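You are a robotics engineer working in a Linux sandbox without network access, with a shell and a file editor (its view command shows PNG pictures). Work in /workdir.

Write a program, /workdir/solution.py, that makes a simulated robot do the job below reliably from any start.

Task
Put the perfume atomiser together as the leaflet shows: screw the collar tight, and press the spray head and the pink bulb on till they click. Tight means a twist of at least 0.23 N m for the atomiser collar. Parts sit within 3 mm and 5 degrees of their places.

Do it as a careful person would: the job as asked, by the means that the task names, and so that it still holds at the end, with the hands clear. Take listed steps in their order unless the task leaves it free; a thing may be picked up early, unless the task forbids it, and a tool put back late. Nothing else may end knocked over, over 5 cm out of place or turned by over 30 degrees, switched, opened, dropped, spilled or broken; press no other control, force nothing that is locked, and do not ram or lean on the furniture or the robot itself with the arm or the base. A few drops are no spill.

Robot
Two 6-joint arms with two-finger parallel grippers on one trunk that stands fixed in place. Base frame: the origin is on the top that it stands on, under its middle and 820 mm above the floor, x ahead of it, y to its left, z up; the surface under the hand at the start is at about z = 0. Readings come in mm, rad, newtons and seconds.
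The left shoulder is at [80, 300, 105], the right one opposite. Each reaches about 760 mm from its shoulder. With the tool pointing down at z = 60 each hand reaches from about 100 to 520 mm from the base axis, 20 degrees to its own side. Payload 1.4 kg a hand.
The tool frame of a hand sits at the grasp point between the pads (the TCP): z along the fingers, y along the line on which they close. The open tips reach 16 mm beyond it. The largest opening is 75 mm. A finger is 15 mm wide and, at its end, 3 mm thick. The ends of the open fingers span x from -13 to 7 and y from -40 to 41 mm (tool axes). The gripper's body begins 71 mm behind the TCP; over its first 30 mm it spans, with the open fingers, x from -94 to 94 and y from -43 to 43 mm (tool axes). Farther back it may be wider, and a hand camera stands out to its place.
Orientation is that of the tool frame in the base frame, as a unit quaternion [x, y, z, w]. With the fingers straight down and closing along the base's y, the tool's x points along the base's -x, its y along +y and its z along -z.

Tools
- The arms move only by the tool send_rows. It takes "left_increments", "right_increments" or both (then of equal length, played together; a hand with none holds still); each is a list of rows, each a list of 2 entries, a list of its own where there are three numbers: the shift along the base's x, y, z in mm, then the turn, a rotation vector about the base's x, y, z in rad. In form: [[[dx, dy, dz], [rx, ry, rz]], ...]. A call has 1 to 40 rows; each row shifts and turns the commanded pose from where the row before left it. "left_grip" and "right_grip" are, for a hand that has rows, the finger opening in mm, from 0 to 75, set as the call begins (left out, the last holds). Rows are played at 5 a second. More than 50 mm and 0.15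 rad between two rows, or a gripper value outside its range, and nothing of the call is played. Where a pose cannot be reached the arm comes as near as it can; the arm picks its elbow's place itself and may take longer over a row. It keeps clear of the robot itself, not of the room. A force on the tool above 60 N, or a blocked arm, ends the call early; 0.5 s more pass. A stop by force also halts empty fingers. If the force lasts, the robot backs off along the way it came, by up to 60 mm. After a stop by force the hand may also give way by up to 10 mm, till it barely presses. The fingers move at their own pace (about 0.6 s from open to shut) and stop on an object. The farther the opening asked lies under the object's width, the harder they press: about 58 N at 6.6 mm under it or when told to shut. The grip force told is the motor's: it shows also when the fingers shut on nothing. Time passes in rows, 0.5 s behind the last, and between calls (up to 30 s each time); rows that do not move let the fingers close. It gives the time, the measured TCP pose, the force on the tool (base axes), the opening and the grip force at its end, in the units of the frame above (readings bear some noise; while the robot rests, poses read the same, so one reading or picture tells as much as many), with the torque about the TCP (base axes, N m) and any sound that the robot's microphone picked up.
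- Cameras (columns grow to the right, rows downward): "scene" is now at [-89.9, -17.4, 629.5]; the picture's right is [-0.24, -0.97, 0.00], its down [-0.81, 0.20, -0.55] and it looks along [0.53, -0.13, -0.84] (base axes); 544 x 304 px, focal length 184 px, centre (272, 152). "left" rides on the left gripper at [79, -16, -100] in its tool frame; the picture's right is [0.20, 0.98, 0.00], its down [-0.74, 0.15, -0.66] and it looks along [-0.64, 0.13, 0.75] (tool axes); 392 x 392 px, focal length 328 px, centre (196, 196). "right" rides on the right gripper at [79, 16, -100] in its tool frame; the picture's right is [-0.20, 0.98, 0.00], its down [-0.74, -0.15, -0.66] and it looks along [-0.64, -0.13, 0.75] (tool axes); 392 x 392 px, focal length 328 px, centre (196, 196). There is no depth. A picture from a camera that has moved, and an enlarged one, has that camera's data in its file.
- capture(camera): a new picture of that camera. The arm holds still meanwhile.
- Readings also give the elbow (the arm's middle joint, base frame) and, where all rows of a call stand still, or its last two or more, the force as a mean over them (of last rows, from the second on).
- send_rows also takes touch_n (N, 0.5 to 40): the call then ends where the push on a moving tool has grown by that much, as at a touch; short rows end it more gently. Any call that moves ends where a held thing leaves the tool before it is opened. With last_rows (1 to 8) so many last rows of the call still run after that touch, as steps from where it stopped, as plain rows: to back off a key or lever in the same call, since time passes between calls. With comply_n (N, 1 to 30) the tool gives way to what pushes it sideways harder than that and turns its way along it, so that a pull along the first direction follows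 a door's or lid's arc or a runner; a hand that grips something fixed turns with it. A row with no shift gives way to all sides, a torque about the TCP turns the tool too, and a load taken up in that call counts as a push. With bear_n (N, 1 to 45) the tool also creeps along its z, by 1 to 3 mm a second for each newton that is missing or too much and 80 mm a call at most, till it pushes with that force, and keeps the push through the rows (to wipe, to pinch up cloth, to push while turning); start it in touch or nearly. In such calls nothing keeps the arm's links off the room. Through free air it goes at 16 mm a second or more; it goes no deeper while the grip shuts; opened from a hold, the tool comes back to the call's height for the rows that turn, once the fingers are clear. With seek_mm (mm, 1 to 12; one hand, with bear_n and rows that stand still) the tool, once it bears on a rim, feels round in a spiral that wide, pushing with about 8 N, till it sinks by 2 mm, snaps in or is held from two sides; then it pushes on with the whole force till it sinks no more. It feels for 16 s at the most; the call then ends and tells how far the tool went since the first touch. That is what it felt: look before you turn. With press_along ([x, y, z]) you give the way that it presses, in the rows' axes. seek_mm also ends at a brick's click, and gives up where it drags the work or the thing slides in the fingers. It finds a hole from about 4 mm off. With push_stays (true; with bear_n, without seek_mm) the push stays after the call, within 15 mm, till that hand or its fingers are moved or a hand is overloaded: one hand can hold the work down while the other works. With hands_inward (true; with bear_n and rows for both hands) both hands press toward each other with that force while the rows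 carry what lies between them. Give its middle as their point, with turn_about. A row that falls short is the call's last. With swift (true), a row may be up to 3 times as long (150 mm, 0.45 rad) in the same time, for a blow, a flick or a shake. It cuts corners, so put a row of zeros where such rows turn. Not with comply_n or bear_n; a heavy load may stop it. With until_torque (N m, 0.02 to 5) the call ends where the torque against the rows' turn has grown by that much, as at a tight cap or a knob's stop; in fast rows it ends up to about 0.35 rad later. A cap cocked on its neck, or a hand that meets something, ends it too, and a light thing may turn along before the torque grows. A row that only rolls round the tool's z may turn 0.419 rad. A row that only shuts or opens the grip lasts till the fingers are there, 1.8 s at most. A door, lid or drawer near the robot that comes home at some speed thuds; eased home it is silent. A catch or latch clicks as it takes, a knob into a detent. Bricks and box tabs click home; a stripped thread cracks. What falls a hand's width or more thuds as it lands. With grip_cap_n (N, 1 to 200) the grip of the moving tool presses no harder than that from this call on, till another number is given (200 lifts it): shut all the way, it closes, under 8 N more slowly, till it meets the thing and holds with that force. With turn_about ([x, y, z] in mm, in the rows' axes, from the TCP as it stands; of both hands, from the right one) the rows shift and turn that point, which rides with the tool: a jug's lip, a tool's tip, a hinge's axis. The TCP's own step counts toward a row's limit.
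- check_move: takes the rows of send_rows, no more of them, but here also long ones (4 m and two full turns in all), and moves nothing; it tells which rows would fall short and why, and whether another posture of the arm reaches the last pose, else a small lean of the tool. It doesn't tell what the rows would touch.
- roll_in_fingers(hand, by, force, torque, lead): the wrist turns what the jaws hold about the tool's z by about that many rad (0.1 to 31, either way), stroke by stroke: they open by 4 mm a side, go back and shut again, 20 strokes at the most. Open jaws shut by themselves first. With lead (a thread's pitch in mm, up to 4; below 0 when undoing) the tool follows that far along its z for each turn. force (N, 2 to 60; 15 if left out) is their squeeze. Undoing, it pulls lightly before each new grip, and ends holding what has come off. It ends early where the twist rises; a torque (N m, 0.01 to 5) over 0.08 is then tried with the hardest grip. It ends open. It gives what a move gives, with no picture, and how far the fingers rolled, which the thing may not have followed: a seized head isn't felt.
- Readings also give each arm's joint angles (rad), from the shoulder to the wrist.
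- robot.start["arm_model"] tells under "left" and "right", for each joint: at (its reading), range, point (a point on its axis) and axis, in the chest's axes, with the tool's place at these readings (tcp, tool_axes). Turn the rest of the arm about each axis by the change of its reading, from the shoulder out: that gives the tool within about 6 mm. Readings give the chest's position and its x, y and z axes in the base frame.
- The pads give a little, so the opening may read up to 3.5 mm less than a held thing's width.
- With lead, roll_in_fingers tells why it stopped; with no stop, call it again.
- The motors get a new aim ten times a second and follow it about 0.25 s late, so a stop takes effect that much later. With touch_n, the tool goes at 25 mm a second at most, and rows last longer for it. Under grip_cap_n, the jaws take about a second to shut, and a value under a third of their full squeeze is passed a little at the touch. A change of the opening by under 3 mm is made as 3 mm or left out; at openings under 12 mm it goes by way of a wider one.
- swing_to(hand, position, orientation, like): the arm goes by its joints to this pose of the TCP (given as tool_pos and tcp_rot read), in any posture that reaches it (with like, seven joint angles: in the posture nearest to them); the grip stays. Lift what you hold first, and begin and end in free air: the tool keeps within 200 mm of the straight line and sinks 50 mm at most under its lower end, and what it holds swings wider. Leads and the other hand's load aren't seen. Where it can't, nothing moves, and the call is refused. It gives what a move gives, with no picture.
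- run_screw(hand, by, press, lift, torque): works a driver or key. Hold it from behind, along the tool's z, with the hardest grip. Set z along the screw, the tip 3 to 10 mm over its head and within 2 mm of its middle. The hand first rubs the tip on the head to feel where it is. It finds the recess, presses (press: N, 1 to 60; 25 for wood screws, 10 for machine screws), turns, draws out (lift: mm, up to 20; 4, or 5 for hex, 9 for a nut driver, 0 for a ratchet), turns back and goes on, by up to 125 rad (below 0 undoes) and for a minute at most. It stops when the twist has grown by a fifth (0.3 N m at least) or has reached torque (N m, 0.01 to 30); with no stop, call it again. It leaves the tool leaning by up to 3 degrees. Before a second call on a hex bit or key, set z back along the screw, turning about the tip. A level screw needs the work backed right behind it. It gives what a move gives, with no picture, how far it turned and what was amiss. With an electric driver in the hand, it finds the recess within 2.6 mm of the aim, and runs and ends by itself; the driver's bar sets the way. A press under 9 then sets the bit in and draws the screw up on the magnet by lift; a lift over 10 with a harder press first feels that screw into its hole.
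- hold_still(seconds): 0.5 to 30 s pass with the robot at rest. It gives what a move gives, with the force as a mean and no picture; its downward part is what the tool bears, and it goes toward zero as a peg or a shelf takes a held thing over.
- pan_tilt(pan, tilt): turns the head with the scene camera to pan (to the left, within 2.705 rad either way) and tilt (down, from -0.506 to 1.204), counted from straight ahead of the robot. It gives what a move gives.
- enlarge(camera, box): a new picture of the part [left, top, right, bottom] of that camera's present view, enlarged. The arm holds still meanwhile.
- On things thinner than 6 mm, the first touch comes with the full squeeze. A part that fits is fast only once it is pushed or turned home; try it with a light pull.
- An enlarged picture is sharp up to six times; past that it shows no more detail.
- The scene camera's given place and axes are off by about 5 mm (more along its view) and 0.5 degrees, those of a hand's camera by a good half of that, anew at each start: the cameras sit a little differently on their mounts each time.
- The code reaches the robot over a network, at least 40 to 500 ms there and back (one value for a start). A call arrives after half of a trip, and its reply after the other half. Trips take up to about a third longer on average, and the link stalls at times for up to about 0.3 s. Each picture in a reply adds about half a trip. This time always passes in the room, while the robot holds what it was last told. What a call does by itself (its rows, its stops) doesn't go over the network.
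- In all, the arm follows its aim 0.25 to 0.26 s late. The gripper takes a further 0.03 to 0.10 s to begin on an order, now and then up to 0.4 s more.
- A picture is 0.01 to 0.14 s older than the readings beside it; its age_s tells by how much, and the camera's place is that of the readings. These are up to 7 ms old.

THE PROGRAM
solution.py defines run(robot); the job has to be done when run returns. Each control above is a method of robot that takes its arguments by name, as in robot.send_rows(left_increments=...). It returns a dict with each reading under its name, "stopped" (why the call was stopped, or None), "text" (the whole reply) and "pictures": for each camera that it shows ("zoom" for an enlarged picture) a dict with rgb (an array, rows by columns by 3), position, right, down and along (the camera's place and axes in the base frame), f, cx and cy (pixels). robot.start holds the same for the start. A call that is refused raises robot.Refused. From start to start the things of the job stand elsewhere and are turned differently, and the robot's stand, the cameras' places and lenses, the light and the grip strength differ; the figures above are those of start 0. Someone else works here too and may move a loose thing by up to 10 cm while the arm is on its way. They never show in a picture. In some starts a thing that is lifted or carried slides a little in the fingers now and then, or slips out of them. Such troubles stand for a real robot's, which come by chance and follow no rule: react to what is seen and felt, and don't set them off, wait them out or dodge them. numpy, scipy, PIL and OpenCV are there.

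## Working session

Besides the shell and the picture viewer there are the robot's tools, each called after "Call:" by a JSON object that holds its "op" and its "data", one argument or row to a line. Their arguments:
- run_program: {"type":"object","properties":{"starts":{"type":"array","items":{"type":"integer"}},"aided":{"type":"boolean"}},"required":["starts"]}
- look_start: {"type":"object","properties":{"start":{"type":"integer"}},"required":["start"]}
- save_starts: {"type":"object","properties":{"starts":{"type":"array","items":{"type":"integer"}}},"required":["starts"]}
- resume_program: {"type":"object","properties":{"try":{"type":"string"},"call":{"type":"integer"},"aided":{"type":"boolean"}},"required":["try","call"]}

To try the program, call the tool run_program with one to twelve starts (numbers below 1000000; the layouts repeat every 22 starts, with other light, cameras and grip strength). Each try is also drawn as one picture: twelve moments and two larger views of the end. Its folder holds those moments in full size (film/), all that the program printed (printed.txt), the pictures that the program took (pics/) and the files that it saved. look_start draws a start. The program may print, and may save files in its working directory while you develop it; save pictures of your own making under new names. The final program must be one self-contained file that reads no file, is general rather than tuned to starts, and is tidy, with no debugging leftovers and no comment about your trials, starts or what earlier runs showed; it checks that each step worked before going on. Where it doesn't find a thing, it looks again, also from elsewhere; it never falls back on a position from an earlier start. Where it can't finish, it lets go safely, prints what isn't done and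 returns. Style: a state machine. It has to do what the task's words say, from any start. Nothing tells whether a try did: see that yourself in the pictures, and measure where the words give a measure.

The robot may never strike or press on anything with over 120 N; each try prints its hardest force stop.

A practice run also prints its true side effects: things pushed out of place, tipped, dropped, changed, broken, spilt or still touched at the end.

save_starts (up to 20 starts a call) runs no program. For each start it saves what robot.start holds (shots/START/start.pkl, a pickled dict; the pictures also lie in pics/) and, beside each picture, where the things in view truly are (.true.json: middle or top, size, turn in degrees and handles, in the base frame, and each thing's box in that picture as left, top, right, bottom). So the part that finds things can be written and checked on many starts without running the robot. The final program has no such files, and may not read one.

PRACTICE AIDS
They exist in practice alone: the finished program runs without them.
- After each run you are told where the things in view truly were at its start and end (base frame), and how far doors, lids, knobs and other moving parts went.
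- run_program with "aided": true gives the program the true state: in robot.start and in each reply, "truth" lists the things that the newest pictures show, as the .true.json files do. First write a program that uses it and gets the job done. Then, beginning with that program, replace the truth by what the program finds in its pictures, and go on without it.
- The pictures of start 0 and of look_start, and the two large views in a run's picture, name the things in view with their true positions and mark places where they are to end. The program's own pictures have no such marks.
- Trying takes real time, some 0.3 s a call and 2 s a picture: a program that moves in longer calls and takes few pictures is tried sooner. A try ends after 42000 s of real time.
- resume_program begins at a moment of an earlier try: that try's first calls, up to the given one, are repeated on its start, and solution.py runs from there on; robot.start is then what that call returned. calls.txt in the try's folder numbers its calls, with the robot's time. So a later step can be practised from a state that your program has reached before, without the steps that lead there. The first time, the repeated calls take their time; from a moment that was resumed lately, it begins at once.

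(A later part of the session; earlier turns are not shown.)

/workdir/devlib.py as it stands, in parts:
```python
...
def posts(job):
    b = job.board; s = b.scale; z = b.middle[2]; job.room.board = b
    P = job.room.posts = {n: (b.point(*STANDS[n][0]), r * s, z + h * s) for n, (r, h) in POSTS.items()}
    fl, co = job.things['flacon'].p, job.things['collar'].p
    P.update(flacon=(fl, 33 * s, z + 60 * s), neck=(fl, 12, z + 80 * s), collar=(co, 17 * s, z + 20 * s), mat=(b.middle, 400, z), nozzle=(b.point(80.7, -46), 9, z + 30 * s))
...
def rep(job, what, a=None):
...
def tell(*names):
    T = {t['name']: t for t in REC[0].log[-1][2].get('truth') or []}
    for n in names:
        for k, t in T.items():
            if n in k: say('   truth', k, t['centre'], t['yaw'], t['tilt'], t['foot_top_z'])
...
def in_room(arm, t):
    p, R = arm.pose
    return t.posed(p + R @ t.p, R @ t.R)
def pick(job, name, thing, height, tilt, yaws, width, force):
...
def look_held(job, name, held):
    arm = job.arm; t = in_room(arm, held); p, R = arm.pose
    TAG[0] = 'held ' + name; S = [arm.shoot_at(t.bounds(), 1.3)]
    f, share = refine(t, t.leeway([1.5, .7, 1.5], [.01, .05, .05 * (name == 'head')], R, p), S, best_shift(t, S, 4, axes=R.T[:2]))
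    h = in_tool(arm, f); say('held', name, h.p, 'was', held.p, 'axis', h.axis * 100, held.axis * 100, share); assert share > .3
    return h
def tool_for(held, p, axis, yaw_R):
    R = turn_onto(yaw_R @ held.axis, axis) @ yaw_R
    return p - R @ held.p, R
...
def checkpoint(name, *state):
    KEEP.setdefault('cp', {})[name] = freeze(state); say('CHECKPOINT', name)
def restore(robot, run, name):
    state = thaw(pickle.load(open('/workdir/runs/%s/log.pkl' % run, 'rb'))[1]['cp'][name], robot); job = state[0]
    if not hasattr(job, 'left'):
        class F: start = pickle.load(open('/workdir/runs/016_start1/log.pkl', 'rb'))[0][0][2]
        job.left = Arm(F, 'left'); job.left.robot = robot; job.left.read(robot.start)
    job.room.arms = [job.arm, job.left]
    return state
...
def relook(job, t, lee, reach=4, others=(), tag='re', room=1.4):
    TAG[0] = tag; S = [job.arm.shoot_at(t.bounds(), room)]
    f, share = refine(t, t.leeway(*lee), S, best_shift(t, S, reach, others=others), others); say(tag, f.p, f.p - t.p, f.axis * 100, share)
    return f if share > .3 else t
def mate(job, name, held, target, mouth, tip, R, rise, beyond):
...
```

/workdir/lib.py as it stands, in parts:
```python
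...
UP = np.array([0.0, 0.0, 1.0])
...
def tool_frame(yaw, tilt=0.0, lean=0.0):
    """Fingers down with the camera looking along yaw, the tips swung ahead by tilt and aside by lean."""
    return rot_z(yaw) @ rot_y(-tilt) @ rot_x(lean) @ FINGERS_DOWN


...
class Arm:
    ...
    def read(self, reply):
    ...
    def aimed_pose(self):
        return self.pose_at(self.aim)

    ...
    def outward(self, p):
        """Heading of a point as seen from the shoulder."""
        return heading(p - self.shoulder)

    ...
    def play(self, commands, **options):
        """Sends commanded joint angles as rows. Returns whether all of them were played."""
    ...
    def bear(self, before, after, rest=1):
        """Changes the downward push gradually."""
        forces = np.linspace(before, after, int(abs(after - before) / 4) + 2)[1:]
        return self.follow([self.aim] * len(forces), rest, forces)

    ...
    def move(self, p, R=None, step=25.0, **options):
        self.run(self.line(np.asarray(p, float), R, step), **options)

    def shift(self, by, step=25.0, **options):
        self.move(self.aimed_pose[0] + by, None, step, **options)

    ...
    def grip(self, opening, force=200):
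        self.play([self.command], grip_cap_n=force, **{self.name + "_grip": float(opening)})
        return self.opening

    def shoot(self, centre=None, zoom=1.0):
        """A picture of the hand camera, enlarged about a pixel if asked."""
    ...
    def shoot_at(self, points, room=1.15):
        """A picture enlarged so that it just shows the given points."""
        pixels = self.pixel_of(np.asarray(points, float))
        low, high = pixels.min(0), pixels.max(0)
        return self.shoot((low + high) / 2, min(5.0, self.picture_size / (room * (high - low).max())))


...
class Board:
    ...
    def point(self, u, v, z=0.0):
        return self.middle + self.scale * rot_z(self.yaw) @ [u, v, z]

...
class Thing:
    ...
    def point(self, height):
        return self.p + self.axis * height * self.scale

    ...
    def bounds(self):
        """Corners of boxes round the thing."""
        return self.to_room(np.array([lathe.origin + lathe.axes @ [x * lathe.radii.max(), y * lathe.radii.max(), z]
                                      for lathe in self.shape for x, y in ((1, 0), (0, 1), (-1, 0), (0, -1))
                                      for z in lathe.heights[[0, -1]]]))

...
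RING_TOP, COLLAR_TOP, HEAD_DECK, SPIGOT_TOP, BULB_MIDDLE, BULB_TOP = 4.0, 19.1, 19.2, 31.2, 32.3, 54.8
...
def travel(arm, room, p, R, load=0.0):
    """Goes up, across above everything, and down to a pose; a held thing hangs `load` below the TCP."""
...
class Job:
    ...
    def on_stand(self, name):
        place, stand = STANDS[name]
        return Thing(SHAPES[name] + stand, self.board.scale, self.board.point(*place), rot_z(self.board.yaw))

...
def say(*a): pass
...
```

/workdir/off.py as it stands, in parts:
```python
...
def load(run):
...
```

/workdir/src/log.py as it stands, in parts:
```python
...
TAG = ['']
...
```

```bash
cd /workdir && cat devlib.py dev1.py dev3.py dev4.py dev6.py dev7.py; cat build.py off.py show.py sy
```

```text
def outward(p): return heading(p - SHOULDERS['right'])
def to_model(job, name, T=None):
    T = T or truth_now(); tb = T['atomiser parts board']; board = job.board
    t = T[name]; d = np.array(t['centre']) - tb['centre']
    p = board.middle + rot_z(board.yaw - np.radians(tb['yaw'])) @ d
    p[2] = board.middle[2] + t['foot_top_z'][0] - tb['foot_top_z'][0] - 8 * board.scale
    return p
def posts(job):
    b = job.board; s = b.scale; z = b.middle[2]; job.room.board = b
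    P = job.room.posts = {n: (b.point(*STANDS[n][0]), r * s, z + h * s) for n, (r, h) in POSTS.items()}
    fl, co = job.things['flacon'].p, job.things['collar'].p
    P.update(flacon=(fl, 33 * s, z + 60 * s), neck=(fl, 12, z + 80 * s), collar=(co, 17 * s, z + 20 * s), mat=(b.middle, 400, z), nozzle=(b.point(80.7, -46), 9, z + 30 * s))
def setup(robot):
    job = Job(robot); TAG[0] = 'survey'; job.survey()
    TAG[0] = 'mark'; job.fine_tune()
    for n, tn in (('flacon', 'cut glass flacon'), ('collar', 'atomiser collar')):
        t = Thing(SHAPES[n], job.board.scale, to_model(job, tn)); t.p[2] = job.board.middle[2]; TAG[0] = n
        S = [job.go_and_look(t, MIDDLES[n], outward(t.p) + b) for b in (0.8, -0.8)]
        f, share = refine(t, t.leeway([3, 3, 1], 0.002), S, best_shift(t, S, 4)); job.things[n] = f
        say(n, f.p, f.p - t.p, share); assert share > .4
    posts(job)
    return job
def rep(job, what, a=None):
    a = a or job.arm; r = a.reply
    extra = {k: v for k, v in r.items() if not k.startswith(('left', 'right', 'chest', 'head')) and k not in ('text', 'pictures', 'truth', 't', 'arm_model') and v}
    say(what, 'tcp', a.pose[0], 'off', a.pose[0] - a.aimed_pose[0], 'F', a.force, 'T', a.torque, 'open', a.opening, r[a.name + '_grip_force'], extra)
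def tell(*names):
    T = {t['name']: t for t in REC[0].log[-1][2].get('truth') or []}
    for n in names:
        for k, t in T.items():
            if n in k: say('   truth', k, t['centre'], t['yaw'], t['tilt'], t['foot_top_z'])
def in_tool(arm, t):
    p, R = arm.pose
    return t.posed((t.p - p) @ R, R.T @ t.R)
def in_room(arm, t):
    p, R = arm.pose
    return t.posed(p + R @ t.p, R @ t.R)
def pick(job, name, thing, height, tilt, yaws, width, force):
    arm, room = job.arm, job.room
    p = thing.point(height); top = thing.bounds()[:, 2].max()
    def merit(yaw):
        R = tool_frame(yaw, tilt)
        if min(joint_margin(arm.joints_for(p + z * UP, R)) for z in (0, 30)) < .05: return -99
        return min(12, room.clearance(arm, p, R, width + 22, (name, 'mat', 'nozzle'))) - abs(yaw - outward(p))
    yaw = max(yaws, key=merit); R = tool_frame(yaw, tilt); say('yaw', yaw - outward(p), merit(yaw))
    arm.grip(width + 22)
    travel(arm, room, np.r_[p[:2], top + 22], R)
    TAG[0] = 'pre ' + name; S = [arm.shoot_at(thing.bounds()[thing.bounds()[:, 2] > top - 60], 1.3)]
    f, share = refine(thing, thing.leeway([4, 4, .4], 0.002), S, best_shift(thing, S, 9)); say('pre', name, f.p - thing.p, share); assert share > .4
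    p = f.point(height)
    arm.move(p + 6 * UP, R, step=10); arm.settle(p, R, within=0.7); rep(job, 'at grasp')
    held = in_tool(arm, f.posed(f.p)); held.shape = SHAPES[name]
    arm.grip(0, force); rep(job, 'gripped')
    return held
def look_held(job, name, held):
    arm = job.arm; t = in_room(arm, held); p, R = arm.pose
    TAG[0] = 'held ' + name; S = [arm.shoot_at(t.bounds(), 1.3)]
    f, share = refine(t, t.leeway([1.5, .7, 1.5], [.01, .05, .05 * (name == 'head')], R, p), S, best_shift(t, S, 4, axes=R.T[:2]))
    h = in_tool(arm, f); say('held', name, h.p, 'was', held.p, 'axis', h.axis * 100, held.axis * 100, share); assert share > .3
    return h
def tool_for(held, p, axis, yaw_R):
    R = turn_onto(yaw_R @ held.axis, axis) @ yaw_R
    return p - R @ held.p, R
def freeze(o):
    if isinstance(o, (Job, Arm, Room, Board, Thing, Lathe)):
        return ('@obj', type(o).__name__, {k: freeze(v) for k, v in o.__dict__.items() if k not in ('robot', 'views', 'reply', 'shots', 'arms')})
    if isinstance(o, dict): return {k: freeze(v) for k, v in o.items()}
    if isinstance(o, (list, tuple)): return type(o)(freeze(v) for v in o)
    return o.copy() if isinstance(o, np.ndarray) else o
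def thaw(o, robot):
    if isinstance(o, tuple) and len(o) == 3 and isinstance(o[0], str) and o[0] == '@obj':
        x = object.__new__(globals()[o[1]]); x.__dict__.update({k: thaw(v, robot) for k, v in o[2].items()})
        if o[1] in ('Job', 'Arm'): x.robot = robot
        if o[1] == 'Arm': x.__dict__.setdefault('name', 'right'); x.__dict__.setdefault('shoulder', SHOULDERS['right']); x.read(robot.start); x.__dict__.setdefault('lead', x.command.copy())
        return x
    if isinstance(o, dict): return {k: thaw(v, robot) for k, v in o.items()}
    if isinstance(o, (list, tuple)): return type(o)(thaw(v, robot) for v in o)
    return o
def checkpoint(name, *state):
    KEEP.setdefault('cp', {})[name] = freeze(state); say('CHECKPOINT', name)
def restore(robot, run, name):
    state = thaw(pickle.load(open('/workdir/runs/%s/log.pkl' % run, 'rb'))[1]['cp'][name], robot); job = state[0]
    if not hasattr(job, 'left'):
        class F: start = pickle.load(open('/workdir/runs/016_start1/log.pkl', 'rb'))[0][0][2]
        job.left = Arm(F, 'left'); job.left.robot = robot; job.left.read(robot.start)
    job.room.arms = [job.arm, job.left]
    return state
def spiral(arm, pivot, turn, drop=0.0, step=0.12):
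    p0, R0 = arm.aimed_pose; c = p0 + R0 @ pivot
    n = int(np.ceil(abs(turn) / step))
    return [arm.joints_for(c + rot_z(turn * t) @ (p0 - c) - UP * drop * t, rot_z(turn * t) @ R0) for t in np.arange(1, n + 1) / n]
def relook(job, t, lee, reach=4, others=(), tag='re', room=1.4):
    TAG[0] = tag; S = [job.arm.shoot_at(t.bounds(), room)]
    f, share = refine(t, t.leeway(*lee), S, best_shift(t, S, reach, others=others), others); say(tag, f.p, f.p - t.p, f.axis * 100, share)
    return f if share > .3 else t
def mate(job, name, held, target, mouth, tip, R, rise, beyond):
    arm = job.arm; zs = 0.7
    for attempt in range(6):
        ahead = -unit(R[:, 0] * [1, 1, 0])
        p, R = tool_for(held, target.point(tip - mouth + rise), UP, R)
        arm.move(np.r_[arm.aimed_pose[0][:2], max(p[2], arm.aimed_pose[0][2])], step=5)
        arm.move(p + beyond * ahead, R, step=8)
        held = look_held(job, name, held)
        TAG[0] = 'target'; S = [arm.shoot_at(target.bounds(), 1.4)]; O = [in_room(arm, held)]
        st = best_shift(target, S, 5, others=O)
        free, sh = refine(target, target.leeway(5, .002), S, st, O)
        f, share = refine(target, target.leeway([3, 3, zs], .002), S, st, O)
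        if attempt: f.p += (f.p - S[0].place) * (target.p[2] - f.p[2]) / (f.p[2] - S[0].place[2])
        say('target', f.p, f.p - target.p, share, 'free', free.p); target = f
        p, R = tool_for(held, target.point(tip - mouth), UP, R)
        arm.move(p + rise * UP, R, step=8); arm.move(p + 6 * UP, R, step=5)
        arm.settle(p, R, above=4); rep(job, 'hover'); TAG[0] = 'hover'; arm.shoot_at(target.bounds(), 2.2)
        arm.dip(11); rep(job, 'dipped'); arm.shoot_at(target.bounds(), 2.2); tell(name, 'tube')
        depth = target.point(tip)[2] - in_room(arm, held).point(mouth)[2]; say('depth', depth)
        if depth > 4.5: return held, target
        target = target.posed(target.p - depth * UP); zs = .1
    raise Trouble('no entry')
def jac(q):
    p,R=forward(q); J=[]
    for e in np.eye(6):
        p1,R1=forward(q+1e-5*e); J.append(np.r_[(p1-p)/1e3,rot_vector(R1@R.T)]/1e-5)
    return np.array(J).T
def dev(robot):
    job = setup(robot); arm, room = job.arm, job.room; s = job.board.scale; fl = job.things['flacon']
    t = job.on_stand('tube')
    held = pick(job, 'tube', t, 21, 0.3, [outward(t.p)], 8, 20)
    arm.shift(UP * 68, step=6); rep(job, 'lifted')
    held = look_held(job, 'tube', held); tell('tube')
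    TAG[0] = 'tube whole'; h = in_room(arm, held); arm.shoot_at([h.point(30), h.point(-65)], 1.1)
    room.posts['tube'] = (t.p, 12, t.p[2])
    R = tool_frame(outward(fl.p), .3)
    p, R = tool_for(held, fl.point(NECK_TOP + 58), UP, R)
    travel(arm, room, p + 10 * UP, R, load=82)
    arm.settle(p, R, above=6); rep(job, 'hover')
    held = look_held(job, 'tube', held)
    TAG[0] = 'hover'; arm.shoot_at(fl.bounds(), 2)
    arm.move(p - 25 * UP, R, step=4); rep(job, 'half in'); arm.shoot_at(fl.bounds(), 2.5)
    p, R = tool_for(held, fl.point(NECK_TOP + 2), UP, R)
    arm.move(p, R, step=4); rep(job, 'in'); arm.shoot_at(fl.bounds(), 2.5); tell('tube', 'flacon')
    arm.grip(30); rep(job, 'released')
    arm.shift(UP * 28, step=7)
    tube = Thing(SHAPES['tube'], s, fl.point(NECK_TOP))
    TAG[0] = 'placed'; S = [arm.shoot_at(tube.bounds(), 1.6)]; tell('tube', 'flacon')
    f, share = refine(tube, tube.leeway(1, .03), S, best_shift(tube, S, 3)); say('tube', f.p - tube.p, f.axis, share); tube = f
    room.posts['neck'] = (fl.p, 12, tube.point(STEM_TOP)[2])
    t = job.on_stand('ring')
    for attempt in range(3):
        held = pick(job, 'ring', t, 14, 0.0, outward(t.p) + np.arange(-2, 2.1, .2), 14, 10)
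        try:
            arm.shift(UP * 20, step=5); rep(job, 'lifted'); break
        except Trouble as e:
            say('LOST', e); rep(job, 'lost'); arm.grip(36); arm.shift(UP * 20)
    held = look_held(job, 'ring', held); tell('ring')
    R = tool_frame(outward(fl.p), 0)
    p, R = tool_for(held, tube.point(STEM_TOP), tube.axis, R)
    travel(arm, room, p + 12 * UP, R, load=18)
    held = look_held(job, 'ring', held)
    TAG[0] = 'target'; S = [arm.shoot_at(tube.bounds(), 1.6)]
    f, share = refine(tube, tube.leeway(.7, .005), S, best_shift(tube, S, 2), [in_room(arm, held)]); say('tube', f.p - tube.p, share); tube = f
    p, R = tool_for(held, tube.point(STEM_TOP - 1), tube.axis, R)
    arm.settle(p, R, above=4); rep(job, 'hover'); TAG[0] = 'hover'; arm.shoot_at(tube.bounds(), 1.8)
    arm.dip(11); rep(job, 'dipped'); arm.shoot_at(tube.bounds(), 1.8)
    p, R = tool_for(held, tube.point(8), tube.axis, R)
    arm.move(p, R, step=3); rep(job, 'down'); arm.shoot_at(tube.bounds(), 1.8)
    arm.grip(36); arm.shift(UP * 25, step=7); TAG[0] = 'placed'; arm.shoot_at(tube.bounds(), 1.8); tell('tube', 'flacon', 'ring')
    t = job.things['collar']
    held = pick(job, 'collar', t, 20, 0.0, outward(t.p) + np.arange(-2, 2.1, .2), 32, 30)
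    arm.shift(UP * 25, step=8); rep(job, 'lifted')
    held = look_held(job, 'collar', held); tell('collar')
    R = tool_frame(outward(fl.p) + 1.5, 0)
    p, R = tool_for(held, tube.point(STEM_TOP + 4), UP, R)
    travel(arm, room, p, R, load=22)
    held = look_held(job, 'collar', held)
    TAG[0] = 'target'; S = [arm.shoot_at(np.vstack([tube.bounds(), fl.bounds()]), 1.3)]
    p, R = tool_for(held, tube.point(STEM_TOP - 17), UP, R)
    arm.move(p + 12 * UP, R, step=4)
    arm.settle(p, R, above=4); rep(job, 'hover'); TAG[0] = 'hover'; arm.shoot_at(tube.bounds(), 2.2)
    arm.dip(11); rep(job, 'dipped'); arm.shoot_at(tube.bounds(), 2.2)
    p, R = tool_for(held, fl.point(NECK_TOP + 1), UP, R)
    arm.move(p, R, step=3); rep(job, 'down'); arm.shoot_at(tube.bounds(), 2.2); tell('tube', 'flacon', 'ring', 'collar')
    arm.play([arm.command]); checkpoint('collar', job, held, tube)
def dev(robot):
    job, held, tube = restore(robot, '016_start1', 'collar'); arm = job.arm; fl = job.things['flacon']
    R = arm.aimed_pose[1]
    tube = Thing(SHAPES['tube'] + [Lathe([(9.0, 2, 0), (9.0, 6, 1)])], tube.scale, tube.p)
    held, tube = mate(job, 'collar', held, tube, 17, STEM_TOP, R, 29, 15)
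    p, R = tool_for(held, tube.point(-5), UP, R)
    arm.move(p, R, step=3); rep(job, 'down'); arm.shoot_at(tube.bounds(), 2.2); tell('flacon', 'collar')
    held = look_held(job, 'collar', held)
    arm.play([arm.command]); checkpoint('on', job, held, tube)
    for k in range(7):
        arm.run(spiral(arm, held.p, -3.0, 1.2)); rep(job, 'stroke %d' % k)
        held = look_held(job, 'collar', held); tell('flacon', 'collar')
        c = in_room(arm, held); c.R = np.eye(3)
        arm.grip(48)
        arm.run(spiral(arm, np.zeros(3), 3.0))
        c = relook(job, c, ([3, 3, 1], .002), 6); tell('flacon', 'collar')
        arm.settle(c.point(19), tool_frame(outward(c.p) + 1.5), within=1.0)
        held = in_tool(arm, c); arm.grip(0, 30)
        held = look_held(job, 'collar', held)
        arm.play([arm.command]); checkpoint('s%d' % k, job, held, tube)
def dev(robot):
    job, held, tube = restore(robot, '020_start1', 'on'); arm = job.arm; fl = job.things['flacon']
    arm.grip(0, 200)
    for k in range(10):
        F = 10 if k < 5 else 20
        arm.bear(0, F, 0)
        for part in range(1 if k < 4 else 3):
            arm.run(spiral(arm, held.p, -3.2 if k < 4 else -1.07, 0), push=F); rep(job, 'stroke %d' % k)
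        arm.bear(F, 0)
        held = look_held(job, 'collar', held); tell('flacon', 'collar')
        c = in_room(arm, held); c.R = np.eye(3)
        arm.grip(48)
        arm.run(spiral(arm, np.zeros(3), 3.2))
        c = relook(job, c, ([3, 3, 1], .002), 6)
        arm.settle(c.point(19), tool_frame(outward(c.p) + 1.6), within=1.0)
        held = in_tool(arm, c); arm.grip(0, 200)
        held = look_held(job, 'collar', held)
        arm.play([arm.command]); checkpoint('s%d' % k, job, held, tube)
def dev(robot):
    job, held, tube = restore(robot, '023_start1', 's6'); arm, left, room = job.arm, job.left, job.room; s = job.board.scale; z0 = job.board.middle[2]
    c = in_room(arm, held); c.R = np.eye(3); c.shape = SHAPES['collar'] + [Lathe([(3.97, 19, 0), (3.97, 33.6, 0), (2.9, 36.6, 1)])]
    room.posts.update(flacon=(c.p, 33 * s, z0 + 60 * s), neck=(c.p, 17, z0 + 105 * s)); del room.posts['collar']
    arm.grip(52); arm.shift(UP * 40)
    def poses(yaw):
        R = tool_frame(yaw + .3, -.65); R2 = tool_frame(yaw - .3, -.65); g = c.point(10) - 9 * R[:, 2]
        return [(g + rot_z(yaw + .3) @ [22, 0, 32], R), (g, R), (c.point(10) - 9 * R2[:, 2], R2)]
    ys = arm.outward(c.p) + np.arange(-2.4, -1.4, .05); m = np.array([min(joint_margin(arm.joints_for(*p)) for p in poses(y)) for y in ys]); say(m)
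    yaw = ys[m.argmax()]; say('yaw', yaw, yaw - arm.outward(c.p))
    R = tool_frame(yaw + .3, -.65); grasp = c.point(10) - 9 * R[:, 2]
    travel(arm, room, np.array([280., -300, 150]), tool_frame(-1.2, 0))
    views, marks = [], []
    for turn, tilt in ((-.6, .15), (.6, .3), (0, .65)):
        travel(left, room, *next(viewpoints(left, room, c.point(0), left.outward(c.p) + turn, 200, tilt)))
        TAG[0] = 'left'; shot = left.shoot(); views.append((shot, mat_borders(shot, job.gain)))
    job.gain = mat_gain([v[0] for v in views])
    for v in views: v[0].cache = {}
    views = [(v[0], mat_borders(v[0], job.gain)) for v in views]; say([len(v[1]) for v in views])
    _, mis = calibrate(left, job.board, views, [], True); say('cal', mis, left.offsets * 1e3, left.shoulder)
    S = [v[0] for v in views]; f, share = refine(c, c.leeway(8.0), S, best_shift(c, S, 25, 1.0)); say('collar', share, f.p - c.p)
    left.shoulder = left.shoulder - (f.p - c.p)
    RL = tool_frame(yaw, 1.0); pl = c.point(38 - 68) - 10 * RL[:, 2]
    travel(left, room, pl + 60 * UP, RL)
    S = [left.shoot_at(c.bounds(), 2)]; f, share = refine(c, c.leeway(4.0), S, best_shift(c, S, 8, .5, axes=S[0].axes.T[:2])); say('hover', share, f.p - c.p); tell('flacon')
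    pl += f.p - c.p
    left.move(pl + 20 * UP, RL, step=10); left.settle(pl, RL, above=18, within=1.2); rep(job, 'L above', left)
    left.move(pl, RL, step=5); rep(job, 'L at', left); left.shoot(); tell('flacon')
    left.grip(0, 35); rep(job, 'L grip', left); left.shoot(); tell('flacon')
    travel(arm, room, *poses(yaw)[0])
    c = relook(job, c, ([3, 3, 1], .002), 6); grasp = c.point(10) - 9 * R[:, 2]
    arm.move(grasp, R, step=8); arm.settle(grasp, R, within=1); rep(job, 'R at')
    held = in_tool(arm, c); arm.grip(0, 200); rep(job, 'R grip'); TAG[0] = 'two'; arm.shoot(); left.shoot(); tell('flacon', 'collar')
    arm.play([arm.command]); checkpoint('two', job, held)
    for k in range(6):
        arm.run(spiral(arm, held.p, -.1, 0, .05)); rep(job, 'twist'); left.read(arm.reply); say('    left', left.force, left.torque)
        TAG[0] = 'x'; arm.shoot(); tell('flacon', 'collar')
def press(job, name, top=42):
    arm = job.arm; last = 0
    for F in range(6, top + 1, 6):
        arm.bear(last, F, 2); last = F; rep(job, 'press %d' % F); TAG[0] = 'x'; arm.shoot(); tell(name)
    arm.bear(last, 0)
def dev(robot):
    job, held = restore(robot, '028_start1', 'two'); arm, left, room = job.arm, job.left, job.room; s = job.board.scale; z0 = job.board.middle[2]
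    arm.run(spiral(arm, held.p, -.2, 0, .05)); rep(job, 'twist')
    arm.run(spiral(arm, held.p, .04, 0, .05)); rep(job, 'back')
    c = in_room(arm, held); c.R = np.eye(3)
    arm.grip(52); arm.shift(-arm.pose[1][:, 2] * 38, step=10)
    travel(arm, room, np.array([280., -300, 150]), tool_frame(-.6, 0))
    left.grip(75); left.shift(UP * 80, step=10); travel(left, room, np.array([330., 300, 190]), tool_frame(0, .3))
    S = [job.go_and_look(c, 19, outward(c.p) + b) for b in (0.7, -0.7)]
    f, share = refine(c, c.leeway([3, 3, 1], 0.002), S, best_shift(c, S, 7)); say('collar', f.p, f.p - c.p, share); c = f; tell('flacon', 'collar')
    t = job.on_stand('head')
    held = pick(job, 'head', t, 19, 0.0, [job.board.yaw + np.pi / 2], 18, 200)
    arm.shift(UP * 25, step=5); rep(job, 'lifted')
    held = look_held(job, 'head', held); tell('head'); TAG[0] = 'peg'; arm.shoot_at(t.bounds(), 1.3)
    R = tool_frame(outward(c.p), 0); p, R = tool_for(held, c.point(36.6 + 14), UP, R)
    travel(arm, room, p, R, load=20)
    held, c = mate(job, 'head', held, c, 0, 36.6, R, 14, 6)
    p, R = tool_for(held, c.point(26), UP, arm.aimed_pose[1]); arm.move(p, R, step=3); rep(job, 'down')
    arm.play([arm.command]); checkpoint('head on', job, held, c)
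    press(job, 'head')
    held = look_held(job, 'head', held); h = in_room(arm, held)
    arm.grip(40); arm.shift(UP * 30, step=7); h = relook(job, h, ([2, 2, 1], [.002, .002, .05])); tell('head', 'flacon')
    room.posts['neck'] = (c.p, 17, h.point(SPIGOT_TOP)[2]); del room.posts['nozzle']
    arm.play([arm.command]); checkpoint('head', job, h)
    t = job.on_stand('bulb')
    held = pick(job, 'bulb', t, 38, 0.3, [outward(t.p)], 38, 15)
    arm.shift(UP * 25, step=5); rep(job, 'lifted')
    held = look_held(job, 'bulb', held); tell('bulb'); TAG[0] = 'peg'; arm.shoot_at(t.bounds(), 1.3)
    R = tool_frame(outward(c.p), .3); p, R = tool_for(held, h.point(SPIGOT_TOP + 14), UP, R)
    travel(arm, room, p, R, load=40)
    held, h = mate(job, 'bulb', held, h, 0, SPIGOT_TOP, R, 14, 8)
    arm.play([arm.command]); checkpoint('bulb on', job, held, h)
    press(job, 'bulb', 24)
    arm.grip(60); arm.shift(UP * 30, step=7); TAG[0] = 'end'; arm.shoot(); tell('bulb', 'head')
import sys,glob,re
src=''.join(open(f).read() for f in sorted(glob.glob('src/[a-k]_*.py')))
open('lib.py','w').write(src+'\ndef say(*a): pass\nKEEP={}\n')
if len(sys.argv)>1 and sys.argv[1]=='final':
    out=''.join(l for l in src.splitlines(True) if not l.rstrip().endswith('#D'))
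else:
    out=src.replace('def run(robot):','def real_run(robot):')+open('src/log.py').read()+open('devlib.py').read()+open(sys.argv[1] if len(sys.argv)>1 else 'dev.py').read()
open('solution.py','w').write(out)
compile(out,'solution.py','exec')
import pickle,numpy as np,lib,glob
from lib import *
np.set_printoptions(precision=2, suppress=True, linewidth=170)
class Fake:
    def __init__(s,start): s.start=start
def folder(run):
    return sorted(glob.glob('runs/%s*'%run))[-1] if not glob.glob('runs/%s'%run) else 'runs/%s'%run
def load(run):
    run=folder(run); L,keep=pickle.load(open(run+'/log.pkl','rb'))
    start=L[0][2]
    if 'right' not in start['pictures'] or 'left' not in start['pictures']:
        for r in sorted(glob.glob('runs/*_start'+run.split('start')[1])):
            try: start=pickle.load(open(r+'/log.pkl','rb'))[0][0][2]; start['pictures']['left']; start['pictures']['right']; break
            except Exception: continue
    arms={n:Arm(Fake(start),n) for n in SHOULDERS}; shots=[]; truth={}
    for t in start.get('truth',[]) or []: truth[t['name']]=t
    for i,e in enumerate(L):
        r=e[2]
        if 'right_tool_pos' in r:
            for a in arms.values(): a.read(r)
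        if e[0] in('capture','enlarge') and e[1].get('camera') in arms:
            info=keep.get('shots',{}).get(i); arm=arms[e[1]['camera']]
            if info:
                arm.side=info['side']; arm.read(arm.reply); arm.offsets,arm.mount_shift,arm.mount_turn=info['cal']; arm.shoulder=info.get('shoulder',arm.shoulder)
            s=Shot(arm,r['pictures'][arm.name if e[0]=='capture' else 'zoom']); s.call=i; s.tag=info['tag'] if info else ''; s.arm=arm; s.kind=e[0]; s.truth={t['name']:t for t in r.get('truth',[]) or []}; shots.append(s)
        for t in r.get('truth',[]) or []: truth[t['name']]=t
    return arms['right'],shots,truth,L,keep
from off import *
from mont import mont
import sys
def bgr(s): return np.clip(s.rgb,0,255).astype(np.uint8)[...,::-1].copy()
if __name__=='__main__':
    arm,shots,truth,L,keep=load(sys.argv[1])
    sel=[s for s in shots if any(s.tag.startswith(t) for t in sys.argv[2].split(','))]
    mont([cv2.rotate(bgr(s),cv2.ROTATE_180) for s in sel],'v/a.png',int(sys.argv[3]),float(sys.argv[4]),['%d %s'%(s.call,s.tag) for s in sel])
#!/bin/bash
d=${1:-$(ls -d runs/* | tail -1)}; [ -d "$d" ] || d=runs/$d
grep -v settle $d/say.txt | sed 's/truth //; s/atomiser //; s/cut glass //; s/  */ /g; s/\.0\([],]\)/\1/g; s/\.00 / /g; s/ {}$//' | cut -c1-${W:-220}
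```

```bash
cd /workdir && ./sy 029_start1 | head -60; ls runs | tail -5
```

```text
[1] twist tcp [282.89 -43.15 79.82] off [-1.62 -0.59 -1. ] F [4.7 0.2 1.5] T [0.02 0.07 0.41] open 29.60 58.70
[2] back tcp [283.76 -42.2 80.05] off [-1.61 0.87 -0.78] F [-5.7 0.3 -0.9] T [-0.04 -0.03 0.05] open 29.60 59.50
[12] collar [280.41 -37.93 63.5 ] [-0.81 0.22 0.6 ] 0.56
[12] flacon [263, -44, 39] -164 0 [0, 79]
[12] collar [263, -44, 78] 21 0 [68, 87]
[12] yaw -0.06 6.84
[15] pre head [3.15 1.73 0.33] 0.86
[20] at grasp tcp [ 296.95 -282.96 25.47] off [-0.12 0.6 -0.21] F [-1.5 -1.3 0.9] T [0.03 0.06 0.03] open 39.50 0.10
[21] gripped tcp [ 297.02 -282.67 25.47] off [-0.05 0.89 -0.21] F [-0.5 -1.1 3.7] T [ 0.1 -0.04 0.02] open 16.70 59.40
[22] lifted tcp [ 297.81 -283.01 52.32] off [0.73 0.55 1.64] F [ 1.2 -0.8 -3. ] T [ 0.05 -0.02 0. ] open 16.70 59
[23] held head [ 0.18 -0.47 18.3 ] was [-0.14 -0.57 18.84] axis [ -0.77 -0.4 -100. ] [ 0.13 -0.14 -100. ] 0.85
[23] spray head [270, -288, 53] -90 0 [37, 68]
[28] held head [ 0.2 -0.51 18.08] was [ 0.18 -0.47 18.3 ] axis [ -0.44 -0.48 -100. ] [ -0.77 -0.4 -100. ] 0.83
[29] target [281.99 -38.52 62.95] [ 1.58 -0.59 -0.55] 0.90 free [282.09 -38.46 62.7 ]
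[35] hover tcp [280.89 -38.27 122.92] off [-0.64 -0.12 1.43] F [ 0.2 -1.2 0.9] T [0. 0.04 0.05] open 16.70 59.80
[37] dipped tcp [280.78 -37.64 114.94] off [-0.98 0.24 3.83] F [-1.2 -3. 2.5] T [0.06 0. 0.02] open 16.70 59
[38] spray head [260, -49, 116] -40 1 [101, 132]
[38] dip tube [264, -44, 62] -108 0 [20, 104]
[38] depth 2.78
[41] held head [ 0.34 -0.07 18.43] was [ 0.2 -0.51 18.08] axis [ -0.58 -0.43 -100. ] [ -0.44 -0.48 -100. ] 0.81
[42] target [284.37 -35.74 60.17] [2.37 2.77 0. ] 0.26 free [284.66 -35.54 59.45]
[52] hover tcp [284.75 -34.84 119.77] off [0.41 0.72 0.7 ] F [0.5 0.8 2.4] T [-0.03 0.07 0.06] open 16.70 58.40
[54] dipped tcp [284.4 -35.03 118.19] off [-0.12 0.31 9.47] F [-0.9 -1.8 6.3] T [ 0.1 -0.04 0.01] open 16.70 59.50
[55] spray head [263, -46, 120] -40 1 [104, 136]
[55] dip tube [273, -37, 62] -107 0 [20, 104]
[55] depth -2.89
[55] Traceback (most recent call last):
 File "solution.py", line 1011, in run
 try: dev(rec)
 ~~~^^^^^
 File "solution.py", line 1159, in dev
 held, c = mate(job, 'head', held, c, 0, 36.6, R, 14, 6)
 ~~~~^^^^^^^^^^^^^^^^^^^^^^^^^^^^^^^^^^^^^^^^^
 File "solution.py", line 1116, in mate
 arm.move(np.r_[arm.aimed_pose[0][:2], max(p[2], arm.aimed_pose[0][2])], step=5)
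 ~~~~~~~~^^^^^^^^^^^^^^^^^^^^^^^^^^^^^^^^^^^^^^^^^^^^^^^^^^^^^^^^^^^^^^^^^^^^^^^
 File "solution.py", line 265, in move
 self.run(self.line(np.asarray(p, float), R, step), **options)
 ~~~~~~~~^^^^^^^^^^^^^^^^^^^^^^^^^^^^^^^^^^^^^^^^^^^^^^^^^^^^^
 File "solution.py", line 260, in run
 raise Trouble("a pose is out of reach")
<run_path>.Trouble: a pose is out of reach

025_start1
026_start1
027_start1
028_start1
029_start1
```

View /workdir/v/a.png

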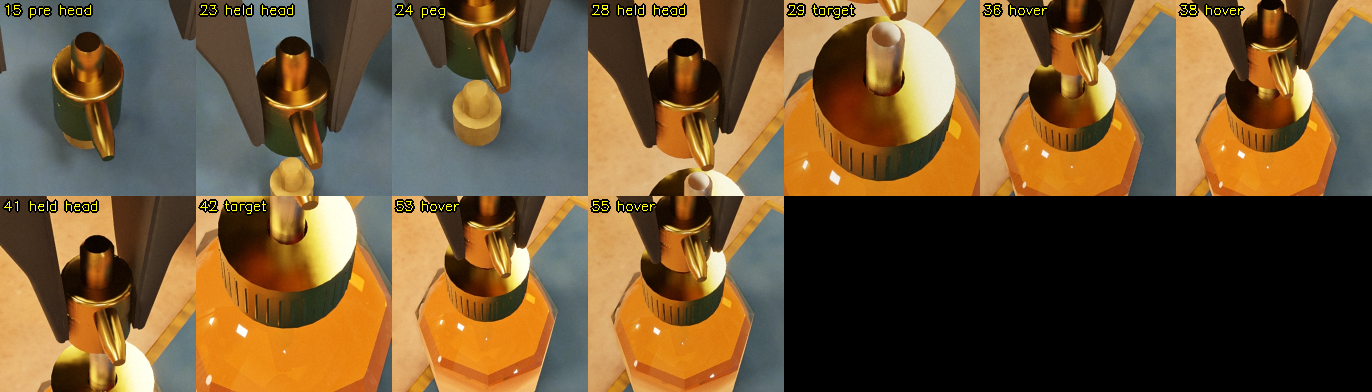

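```bash
cd /workdir && python3 - <<'E'
s=open('devlib.py').read()
s=s.replace("def mate(job, name, held, target, mouth, tip, R, rise, beyond):","def mate(job, name, held, target, mouth, tip, R, rise, beyond, enough=4.5):").replace("if depth > 4.5:","if depth > enough:")
open('devlib.py','w').write(s)
s=open('dev7.py').read()
s=s.replace("R, 14, 6)","R, 14, 6, 1.5)").replace("R, 14, 8)","R, 14, 8, 1.2)")
s=s.replace("    p, R = tool_for(held, c.point(26), UP, arm.aimed_pose[1]); arm.move(p, R, step=3); rep(job, 'down')\n","")
s=s.replace("rep(job, 'press %d' % F);","rep(job, 'press %d' % F); say(arm.reply['text'][-160:].replace('\\n', ' | ') if 'click' in arm.reply['text'] else '');")
open('dev7.py','w').write(s)
E
python3 build.py dev7.py
```

```text
(no output)
```

Call:
{"op": "resume_program", "data": {
  "try": "028_start1",
  "call": 270,
  "aided": true
}}

```text
start 1: the program ran to its end; ended at 575 s after 57 calls; force stops 0; side effects: none; picture: runs/030_start1/film.png
truly, at the start (base frame, mm): cut glass flacon middle [269.0, -51.0, 39.0], turned -136.0 degrees; atomiser collar middle [374.0, -251.0, 10.0], turned -177.0 degrees; atomiser bulb middle [300.0, -358.0, 38.0], turned -90.0 degrees; hair dryer switch middle [365.0, 291.0, 40.0], turned to -0.0 degrees (shut 0.0, open 50.0); hot roller middle [372.0, 348.0, 22.0], turned 90.0 degrees; hair dryer middle [348.0, 258.0, 28.0], turned -90.0 degrees; roller heater lid middle [537.0, 244.0, 94.0], turned to -0.0 degrees (shut 0.0, open 95.0); nail lamp button middle [561.0, -246.0, 101.0], slid to -0.0 (shut 0.0, open 3.0); roller heater switch middle [468.0, 169.0, 21.0], turned to -0.0 degrees (shut 0.0, open 50.0); atomiser parts board middle [306.0, -210.0, 27.0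], turned -90.0 degrees; roller heater middle [538.0, 244.0, 27.0], turned -90.0 degrees; cleaner start button middle [445.0, 439.0, 17.0], slid to -0.0 (shut 0.0, open 3.0); nail lamp middle [541.0, -191.0, 45.0], turned -90.0 degrees; curling wand cord middle [557.0, -417.0, 41.0]; toothbrush charger middle [567.0, -371.0, 9.0], turned -90.0 degrees; hair dryer cord middle [584.0, 391.0, 48.0]
truly, at the end (base frame, mm): cut glass flacon middle [263.0, -46.0, 39.0], turned -163.0 degrees; dip tube middle [264.0, -45.0, 62.0], turned -107.0 degrees; atomiser collar middle [263.0, -46.0, 78.0], turned 21.0 degrees; spray head middle [261.0, -51.0, 108.0], turned -27.0 degrees; atomiser bulb middle [304.0, -356.0, 38.0], turned -90.0 degrees; hair dryer switch middle [365.0, 291.0, 40.0], turned to -0.0 degrees (shut 0.0, open 50.0); hair dryer middle [348.0, 258.0, 28.0], turned -90.0 degrees; hot roller middle [372.0, 348.0, 22.0], turned 90.0 degrees; atomiser parts board middle [307.0, -208.0, 27.0], turned -89.0 degrees; roller heater lid middle [537.0, 244.0, 94.0], turned to -0.0 degrees (shut 0.0, open 95.0); roller heater switch middle [468.0, 169.0, 21.0], turned to -0.0 degrees (shut 0.0, open 50.0); wax warmer middle [529.0, 19.0, 30.0], turned -90.0 degrees; roller heater middle [538.0, 244.0, 27.0], turned -90.0 degrees; wide middle drawer middle [98.0, 71.0, -111.0], slid to 0.0 (shut 0.0, open 240.0); ultrasonic cleaner middle [512.0, 489.0, 40.0], turned -90.0 degrees; nail lamp middle [541.0, -191.0, 45.0], turned -90.0 degrees
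truly, parts that move: hair dryer switch turns from 0 (shut) to 50 (open) degrees: -0 at the start, -0 to -0 on the way, -0 at the end; roller heater lid turns from 0 (shut) to 95 (open) degrees: -0 at the start, -0 to -0 on the way, -0 at the end; nail lamp button slides from 0 (shut) to 3 (open) mm: -0 at the start, -0 to -0 on the way, -0 at the end; roller heater switch turns from 0 (shut) to 50 (open) degrees: -0 at the start, -0 to -0 on the way, -0 at the end; cleaner start button slides from 0 (shut) to 3 (open) mm: -0 at the start, -0 to -0 on the way, -0 at the end; wide middle drawer slides from 0 (shut) to 240 (open) mm: 0 at the start, 0 to 0 on the way, 0 at the end; curling wand switch turns from 0 (shut) to 50 (open) degrees: -0 at the start, -0 to -0 on the way, -0 at the end; roller drawer slides from 0 (shut) to 240 (open) mm: 0 at the start, 0 to 0 on the way, 0 at the end
P * 30, step=7); h = relook(job, h, ([2, 2, 1], [.002, .002, .05])); tell('head', 'flacon')
                  ~~~~~~~~~^^^^^^^^^^^^^^^^^
  File "solution.py", line 268, in shift
    self.move(self.aimed_pose[0] + by, None, step, **options)
    ~~~~~~~~~^^^^^^^^^^^^^^^^^^^^^^^^^^^^^^^^^^^^^^^^^^^^^^^^
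  File "solution.py", line 265, in move
    self.run(self.line(np.asarray(p, float), R, step), **options)
    ~~~~~~~~^^^^^^^^^^^^^^^^^^^^^^^^^^^^^^^^^^^^^^^^^^^^^^^^^^^^^
  File "solution.py", line 260, in run
    raise Trouble("a pose is out of reach")
<run_path>.Trouble: a pose is out of reach
```

```bash
cd /workdir && ./sy | tail -n +14 | head -50; python3 - <<'E'
import pickle
L,k=pickle.load(open('runs/030_start1/log.pkl','rb'))
for i,e in enumerate(L):
    t=e[2]['text']
    if 'click' in t or 'sound' in t or 'heard' in t: print(i,e[0],t[:600], list(e[2].keys()))
E
```

```text
[31] target [281.13 -38.59 63.19] [ 0.33 -0.33 -0.83] 0.90 free [281.37 -38.44 62.56]
[36] hover tcp [280.49 -38.96 122.5 ] off [ 0.14 -0.1 -0.48] F [ 0.7 -1.5 1.3] T [0.01 0.05 0.03] open 16.70 58.80
[38] dipped tcp [281.11 -38.13 116. ] off [0.5 0.42 3.38] F [-0.8 -0.5 4.2] T [0.06 0.01 0.03] open 16.70 59.40
[39] spray head [260, -50, 117] -36 1 [101, 132]
[39] dip tube [264, -44, 62] -108 0 [20, 104]
[39] depth 3.22
[40] CHECKPOINT head on
[41] press 6 tcp [280.77 -37.77 112.6 ] off [ 0.16 0.78 -0.02] F [ 0.8 -0.4 9.1] T [0.03 0. 0.01] open 16.70 59.20
[41] 
[42] spray head [260, -50, 114] -36 1 [98, 129]
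[43] press 12 tcp [280.96 -37.68 111.1 ] off [ 0.35 0.87 -1.52] F [ 0.1 0. 12.3] T [ 0.12 -0.03 -0.02] open 16.70 58.90
[43] 
[44] spray head [260, -50, 112] -36 1 [96, 128]
[45] press 18 tcp [280.8 -37.23 106.53] off [ 0.18 1.32 -6.09] F [ 0.9 -1. 17.5] T [ 0.19 -0.07 0.02] open 16.70 58.80 {'heard': 'snap'}
[45] 
[46] spray head [260, -49, 108] -36 2 [92, 124]
[47] press 24 tcp [280.78 -37.04 106.34] off [ 0.16 1.51 -6.28] F [-0.6 -2.2 20.7] T [ 0.26 -0.13 -0.01] open 16.70 59.60
[47] 
[48] spray head [260, -49, 108] -36 2 [92, 124]
[49] press 30 tcp [279.94 -37.56 104.59] off [-0.68 0.99 -8.03] F [-0.1 0. 26.5] T [ 0.31 -0.17 -0.02] open 16.70 59
[49] 
[50] spray head [260, -50, 108] -35 1 [92, 124]
[51] press 36 tcp [278.98 -38.44 98.53] off [ -1.63 0.11 -14.09] F [ 1.8 1.2 29.2] T [ 0.26 -0.06 -0.12] open 16.70 59
[51] 
[52] spray head [261, -50, 108] -28 1 [92, 124]
[53] press 42 tcp [278.41 -38.48 95.31] off [ -2.2 0.07 -17.31] F [ 2.9 1.1 31.2] T [ 0.25 -0.15 -0.06] open 16.30 59.50
[53] 
[54] spray head [260, -50, 108] -27 1 [92, 124]
[56] held head [-2.4 -0.77 16.35] was [-0.4 -0.31 19.34] axis [ 0.42 -0.8 -100. ] [ -0.93 -0.61 -99.99] 0.61
[57] Traceback (most recent call last):
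 File "solution.py", line 1011, in run
 try: dev(rec)
 ~~~^^^^^
 File "solution.py", line 1163, in dev
 arm.grip(40); arm.shift(UP * 30, step=7); h = relook(job, h, ([2, 2, 1], [.002, .002, .05])); tell('head', 'flacon')
 ~~~~~~~~~^^^^^^^^^^^^^^^^^
 File "solution.py", line 268, in shift
 self.move(self.aimed_pose[0] + by, None, step, **options)
 ~~~~~~~~~^^^^^^^^^^^^^^^^^^^^^^^^^^^^^^^^^^^^^^^^^^^^^^^^
 File "solution.py", line 265, in move
 self.run(self.line(np.asarray(p, float), R, step), **options)
 ~~~~~~~~^^^^^^^^^^^^^^^^^^^^^^^^^^^^^^^^^^^^^^^^^^^^^^^^^^^^^
 File "solution.py", line 260, in run
 raise Trouble("a pose is out of reach")
<run_path>.Trouble: a pose is out of reach

45 send_rows t: 563.0
left_tool_pos: [321.9, 290.4, 202.3]
left_tcp_rot: [-0.028, 0.984, -0.023, 0.175]
left_ft_force: [-2.4, 0.2, -2.2]
left_mean force: [-3.01, -0.56, -3.75]
left_wrist_torque: [-0.03, -0.09, -0.03]
left_opening: 74.9
left_grip_force: 0.0
left_joint angles: [0.003, -0.154, 0.0, 1.655, 1.288, 1.538, 0.066]
left_elbow: [40.0, 300.0, 366.0]
right_tool_pos: [271.6, -56.5, 113.6]
right_tcp_rot: [-0.399, 0.915, -0.048, -0.03]
right_ft_force: [0.9, -1.0, 17.5]
right_mean force: [0.17, 0.07, 18.05]
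right_wrist_torque: [0.19, -0.07, 0.02]
right_opening: 16.7
right_grip_force: 58.8
right_joint angl ['stopped', 'text', 't', 'left_tool_pos', 'left_tcp_rot', 'left_ft_force', 'left_mean force', 'left_wrist_torque', 'left_opening', 'left_grip_force', 'left_joint angles', 'left_elbow', 'right_tool_pos', 'right_tcp_rot', 'right_ft_force', 'right_mean force', 'right_wrist_torque', 'right_opening', 'right_grip_force', 'right_joint angles', 'right_elbow', "right joints allow a turn about the tool's z of", 'chest position', 'chest axes', 'heard', 'truth', 'pictures']
```

```bash
cd /workdir
cat > dev8.py <<'E'
def press(job, name, top=42):
    arm = job.arm; last = 0
    for F in range(6, top + 1, 3):
        arm.bear(last, F, 2); last = F; rep(job, 'press %d' % F); heard = arm.reply.get('heard'); TAG[0] = 'x'; arm.shoot(); tell(name)
        if heard: break
    arm.bear(last, 0)
def dev(robot):
    job, held, c = restore(robot, '030_start1', 'head on'); arm, left, room = job.arm, job.left, job.room; s = job.board.scale; z0 = job.board.middle[2]
    press(job, 'head')
    held = look_held(job, 'head', held); h = in_room(arm, held)
    arm.grip(40); arm.shift(UP * 20, step=7); h = relook(job, h, ([2, 2, 1], [.002, .002, .05])); tell('head', 'flacon')
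    room.posts['neck'] = (c.p, 17, h.point(SPIGOT_TOP)[2]); del room.posts['nozzle']
    arm.play([arm.command]); checkpoint('head', job, h)
    t = job.on_stand('bulb')
    held = pick(job, 'bulb', t, 38, 0.3, [outward(t.p)], 38, 15)
    arm.shift(UP * 25, step=5); rep(job, 'lifted')
    held = look_held(job, 'bulb', held); tell('bulb'); TAG[0] = 'peg'; arm.shoot_at(t.bounds(), 1.3)
    R = tool_frame(outward(c.p), .3); p, R = tool_for(held, h.point(SPIGOT_TOP + 14), UP, R)
    travel(arm, room, p, R, load=40)
    held, h = mate(job, 'bulb', held, h, 0, SPIGOT_TOP, R, 14, 8, 1.2)
    arm.play([arm.command]); checkpoint('bulb on', job, held, h)
    arm.grip(0, 200); rep(job, 'hard')
    press(job, 'bulb', 30)
    arm.grip(60); arm.shift(UP * 20, step=7); TAG[0] = 'end'; arm.shoot(); tell('bulb', 'head')
E
python3 build.py dev8.py
```

```text
(no output)
```

Call:
{"op": "resume_program", "data": {
  "try": "030_start1",
  "call": 310,
  "aided": true
}}

```text
start 1: the program ran to its end; ended at 568 s after 11 calls; force stops 0; side effects: none; picture: runs/031_start1/film.png
truly, at the start (base frame, mm): cut glass flacon middle [269.0, -51.0, 39.0], turned -136.0 degrees; atomiser collar middle [374.0, -251.0, 10.0], turned -177.0 degrees; atomiser bulb middle [300.0, -358.0, 38.0], turned -90.0 degrees; hair dryer switch middle [365.0, 291.0, 40.0], turned to -0.0 degrees (shut 0.0, open 50.0); hot roller middle [372.0, 348.0, 22.0], turned 90.0 degrees; hair dryer middle [348.0, 258.0, 28.0], turned -90.0 degrees; roller heater lid middle [537.0, 244.0, 94.0], turned to -0.0 degrees (shut 0.0, open 95.0); nail lamp button middle [561.0, -246.0, 101.0], slid to -0.0 (shut 0.0, open 3.0); roller heater switch middle [468.0, 169.0, 21.0], turned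 to -0.0 degrees (shut 0.0, open 50.0); atomiser parts board middle [306.0, -210.0, 27.0], turned -90.0 degrees; roller heater middle [538.0, 244.0, 27.0], turned -90.0 degrees; cleaner start button middle [445.0, 439.0, 17.0], slid to -0.0 (shut 0.0, open 3.0); nail lamp middle [541.0, -191.0, 45.0], turned -90.0 degrees; curling wand cord middle [557.0, -417.0, 41.0]; toothbrush charger middle [567.0, -371.0, 9.0], turned -90.0 degrees; hair dryer cord middle [584.0, 391.0, 48.0]
truly, at the end (base frame, mm): cut glass flacon middle [264.0, -45.0, 39.0], turned -164.0 degrees; dip tube middle [264.0, -44.0, 62.0], turned -107.0 degrees; atomiser collar middle [264.0, -45.0, 78.0], turned 21.0 degrees; spray head middle [260.0, -50.0, 109.0], turned -32.0 degrees; atomiser bulb middle [304.0, -356.0, 38.0], turned -90.0 degrees; hair dryer switch middle [365.0, 291.0, 40.0], turned to -0.0 degrees (shut 0.0, open 50.0); hair dryer middle [348.0, 258.0, 28.0], turned -90.0 degrees; hot roller middle [372.0, 348.0, 22.0], turned 90.0 degrees; atomiser parts board middle [308.0, -208.0, 27.0], turned -89.0 degrees; roller heater lid middle [537.0, 244.0, 94.0], turned to -0.0 degrees (shut 0.0, open 95.0); roller heater switch middle [468.0, 169.0, 21.0], turned to -0.0 degrees (shut 0.0, open 50.0); cleaner start button middle [445.0, 439.0, 17.0], slid to -0.0 (shut 0.0, open 3.0); wax warmer middle [529.0, 19.0, 30.0], turned -90.0 degrees; roller heater middle [538.0, 244.0, 27.0], turned -90.0 degrees; wide middle drawer middle [98.0, 71.0, -111.0], slid to 0.0 (shut 0.0, open 240.0); ultrasonic cleaner middle [512.0, 489.0, 40.0], turned -90.0 degrees
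truly, parts that move: hair dryer switch turns from 0 (shut) to 50 (open) degrees: -0 at the start, -0 to -0 on the way, -0 at the end; roller heater lid turns from 0 (shut) to 95 (open) degrees: -0 at the start, -0 to -0 on the way, -0 at the end; nail lamp button slides from 0 (shut) to 3 (open) mm: -0 at the start, -0 to -0 on the way, -0 at the end; roller heater switch turns from 0 (shut) to 50 (open) degrees: -0 at the start, -0 to -0 on the way, -0 at the end; cleaner start button slides from 0 (shut) to 3 (open) mm: -0 at the start, -0 to -0 on the way, -0 at the end; wide middle drawer slides from 0 (shut) to 240 (open) mm: 0 at the start, 0 to 0 on the way, 0 at the end; curling wand switch turns from 0 (shut) to 50 (open) degrees: -0 at the start, -0 to -0 on the way, -0 at the end; roller drawer slides from 0 (shut) to 240 (open) mm: 0 at the start, 0 to 0 on the way, 0 at the end
P * 20, step=7); h = relook(job, h, ([2, 2, 1], [.002, .002, .05])); tell('head', 'flacon')
                  ~~~~~~~~~^^^^^^^^^^^^^^^^^
  File "solution.py", line 268, in shift
    self.move(self.aimed_pose[0] + by, None, step, **options)
    ~~~~~~~~~^^^^^^^^^^^^^^^^^^^^^^^^^^^^^^^^^^^^^^^^^^^^^^^^
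  File "solution.py", line 265, in move
    self.run(self.line(np.asarray(p, float), R, step), **options)
    ~~~~~~~~^^^^^^^^^^^^^^^^^^^^^^^^^^^^^^^^^^^^^^^^^^^^^^^^^^^^^
  File "solution.py", line 260, in run
    raise Trouble("a pose is out of reach")
<run_path>.Trouble: a pose is out of reach
```

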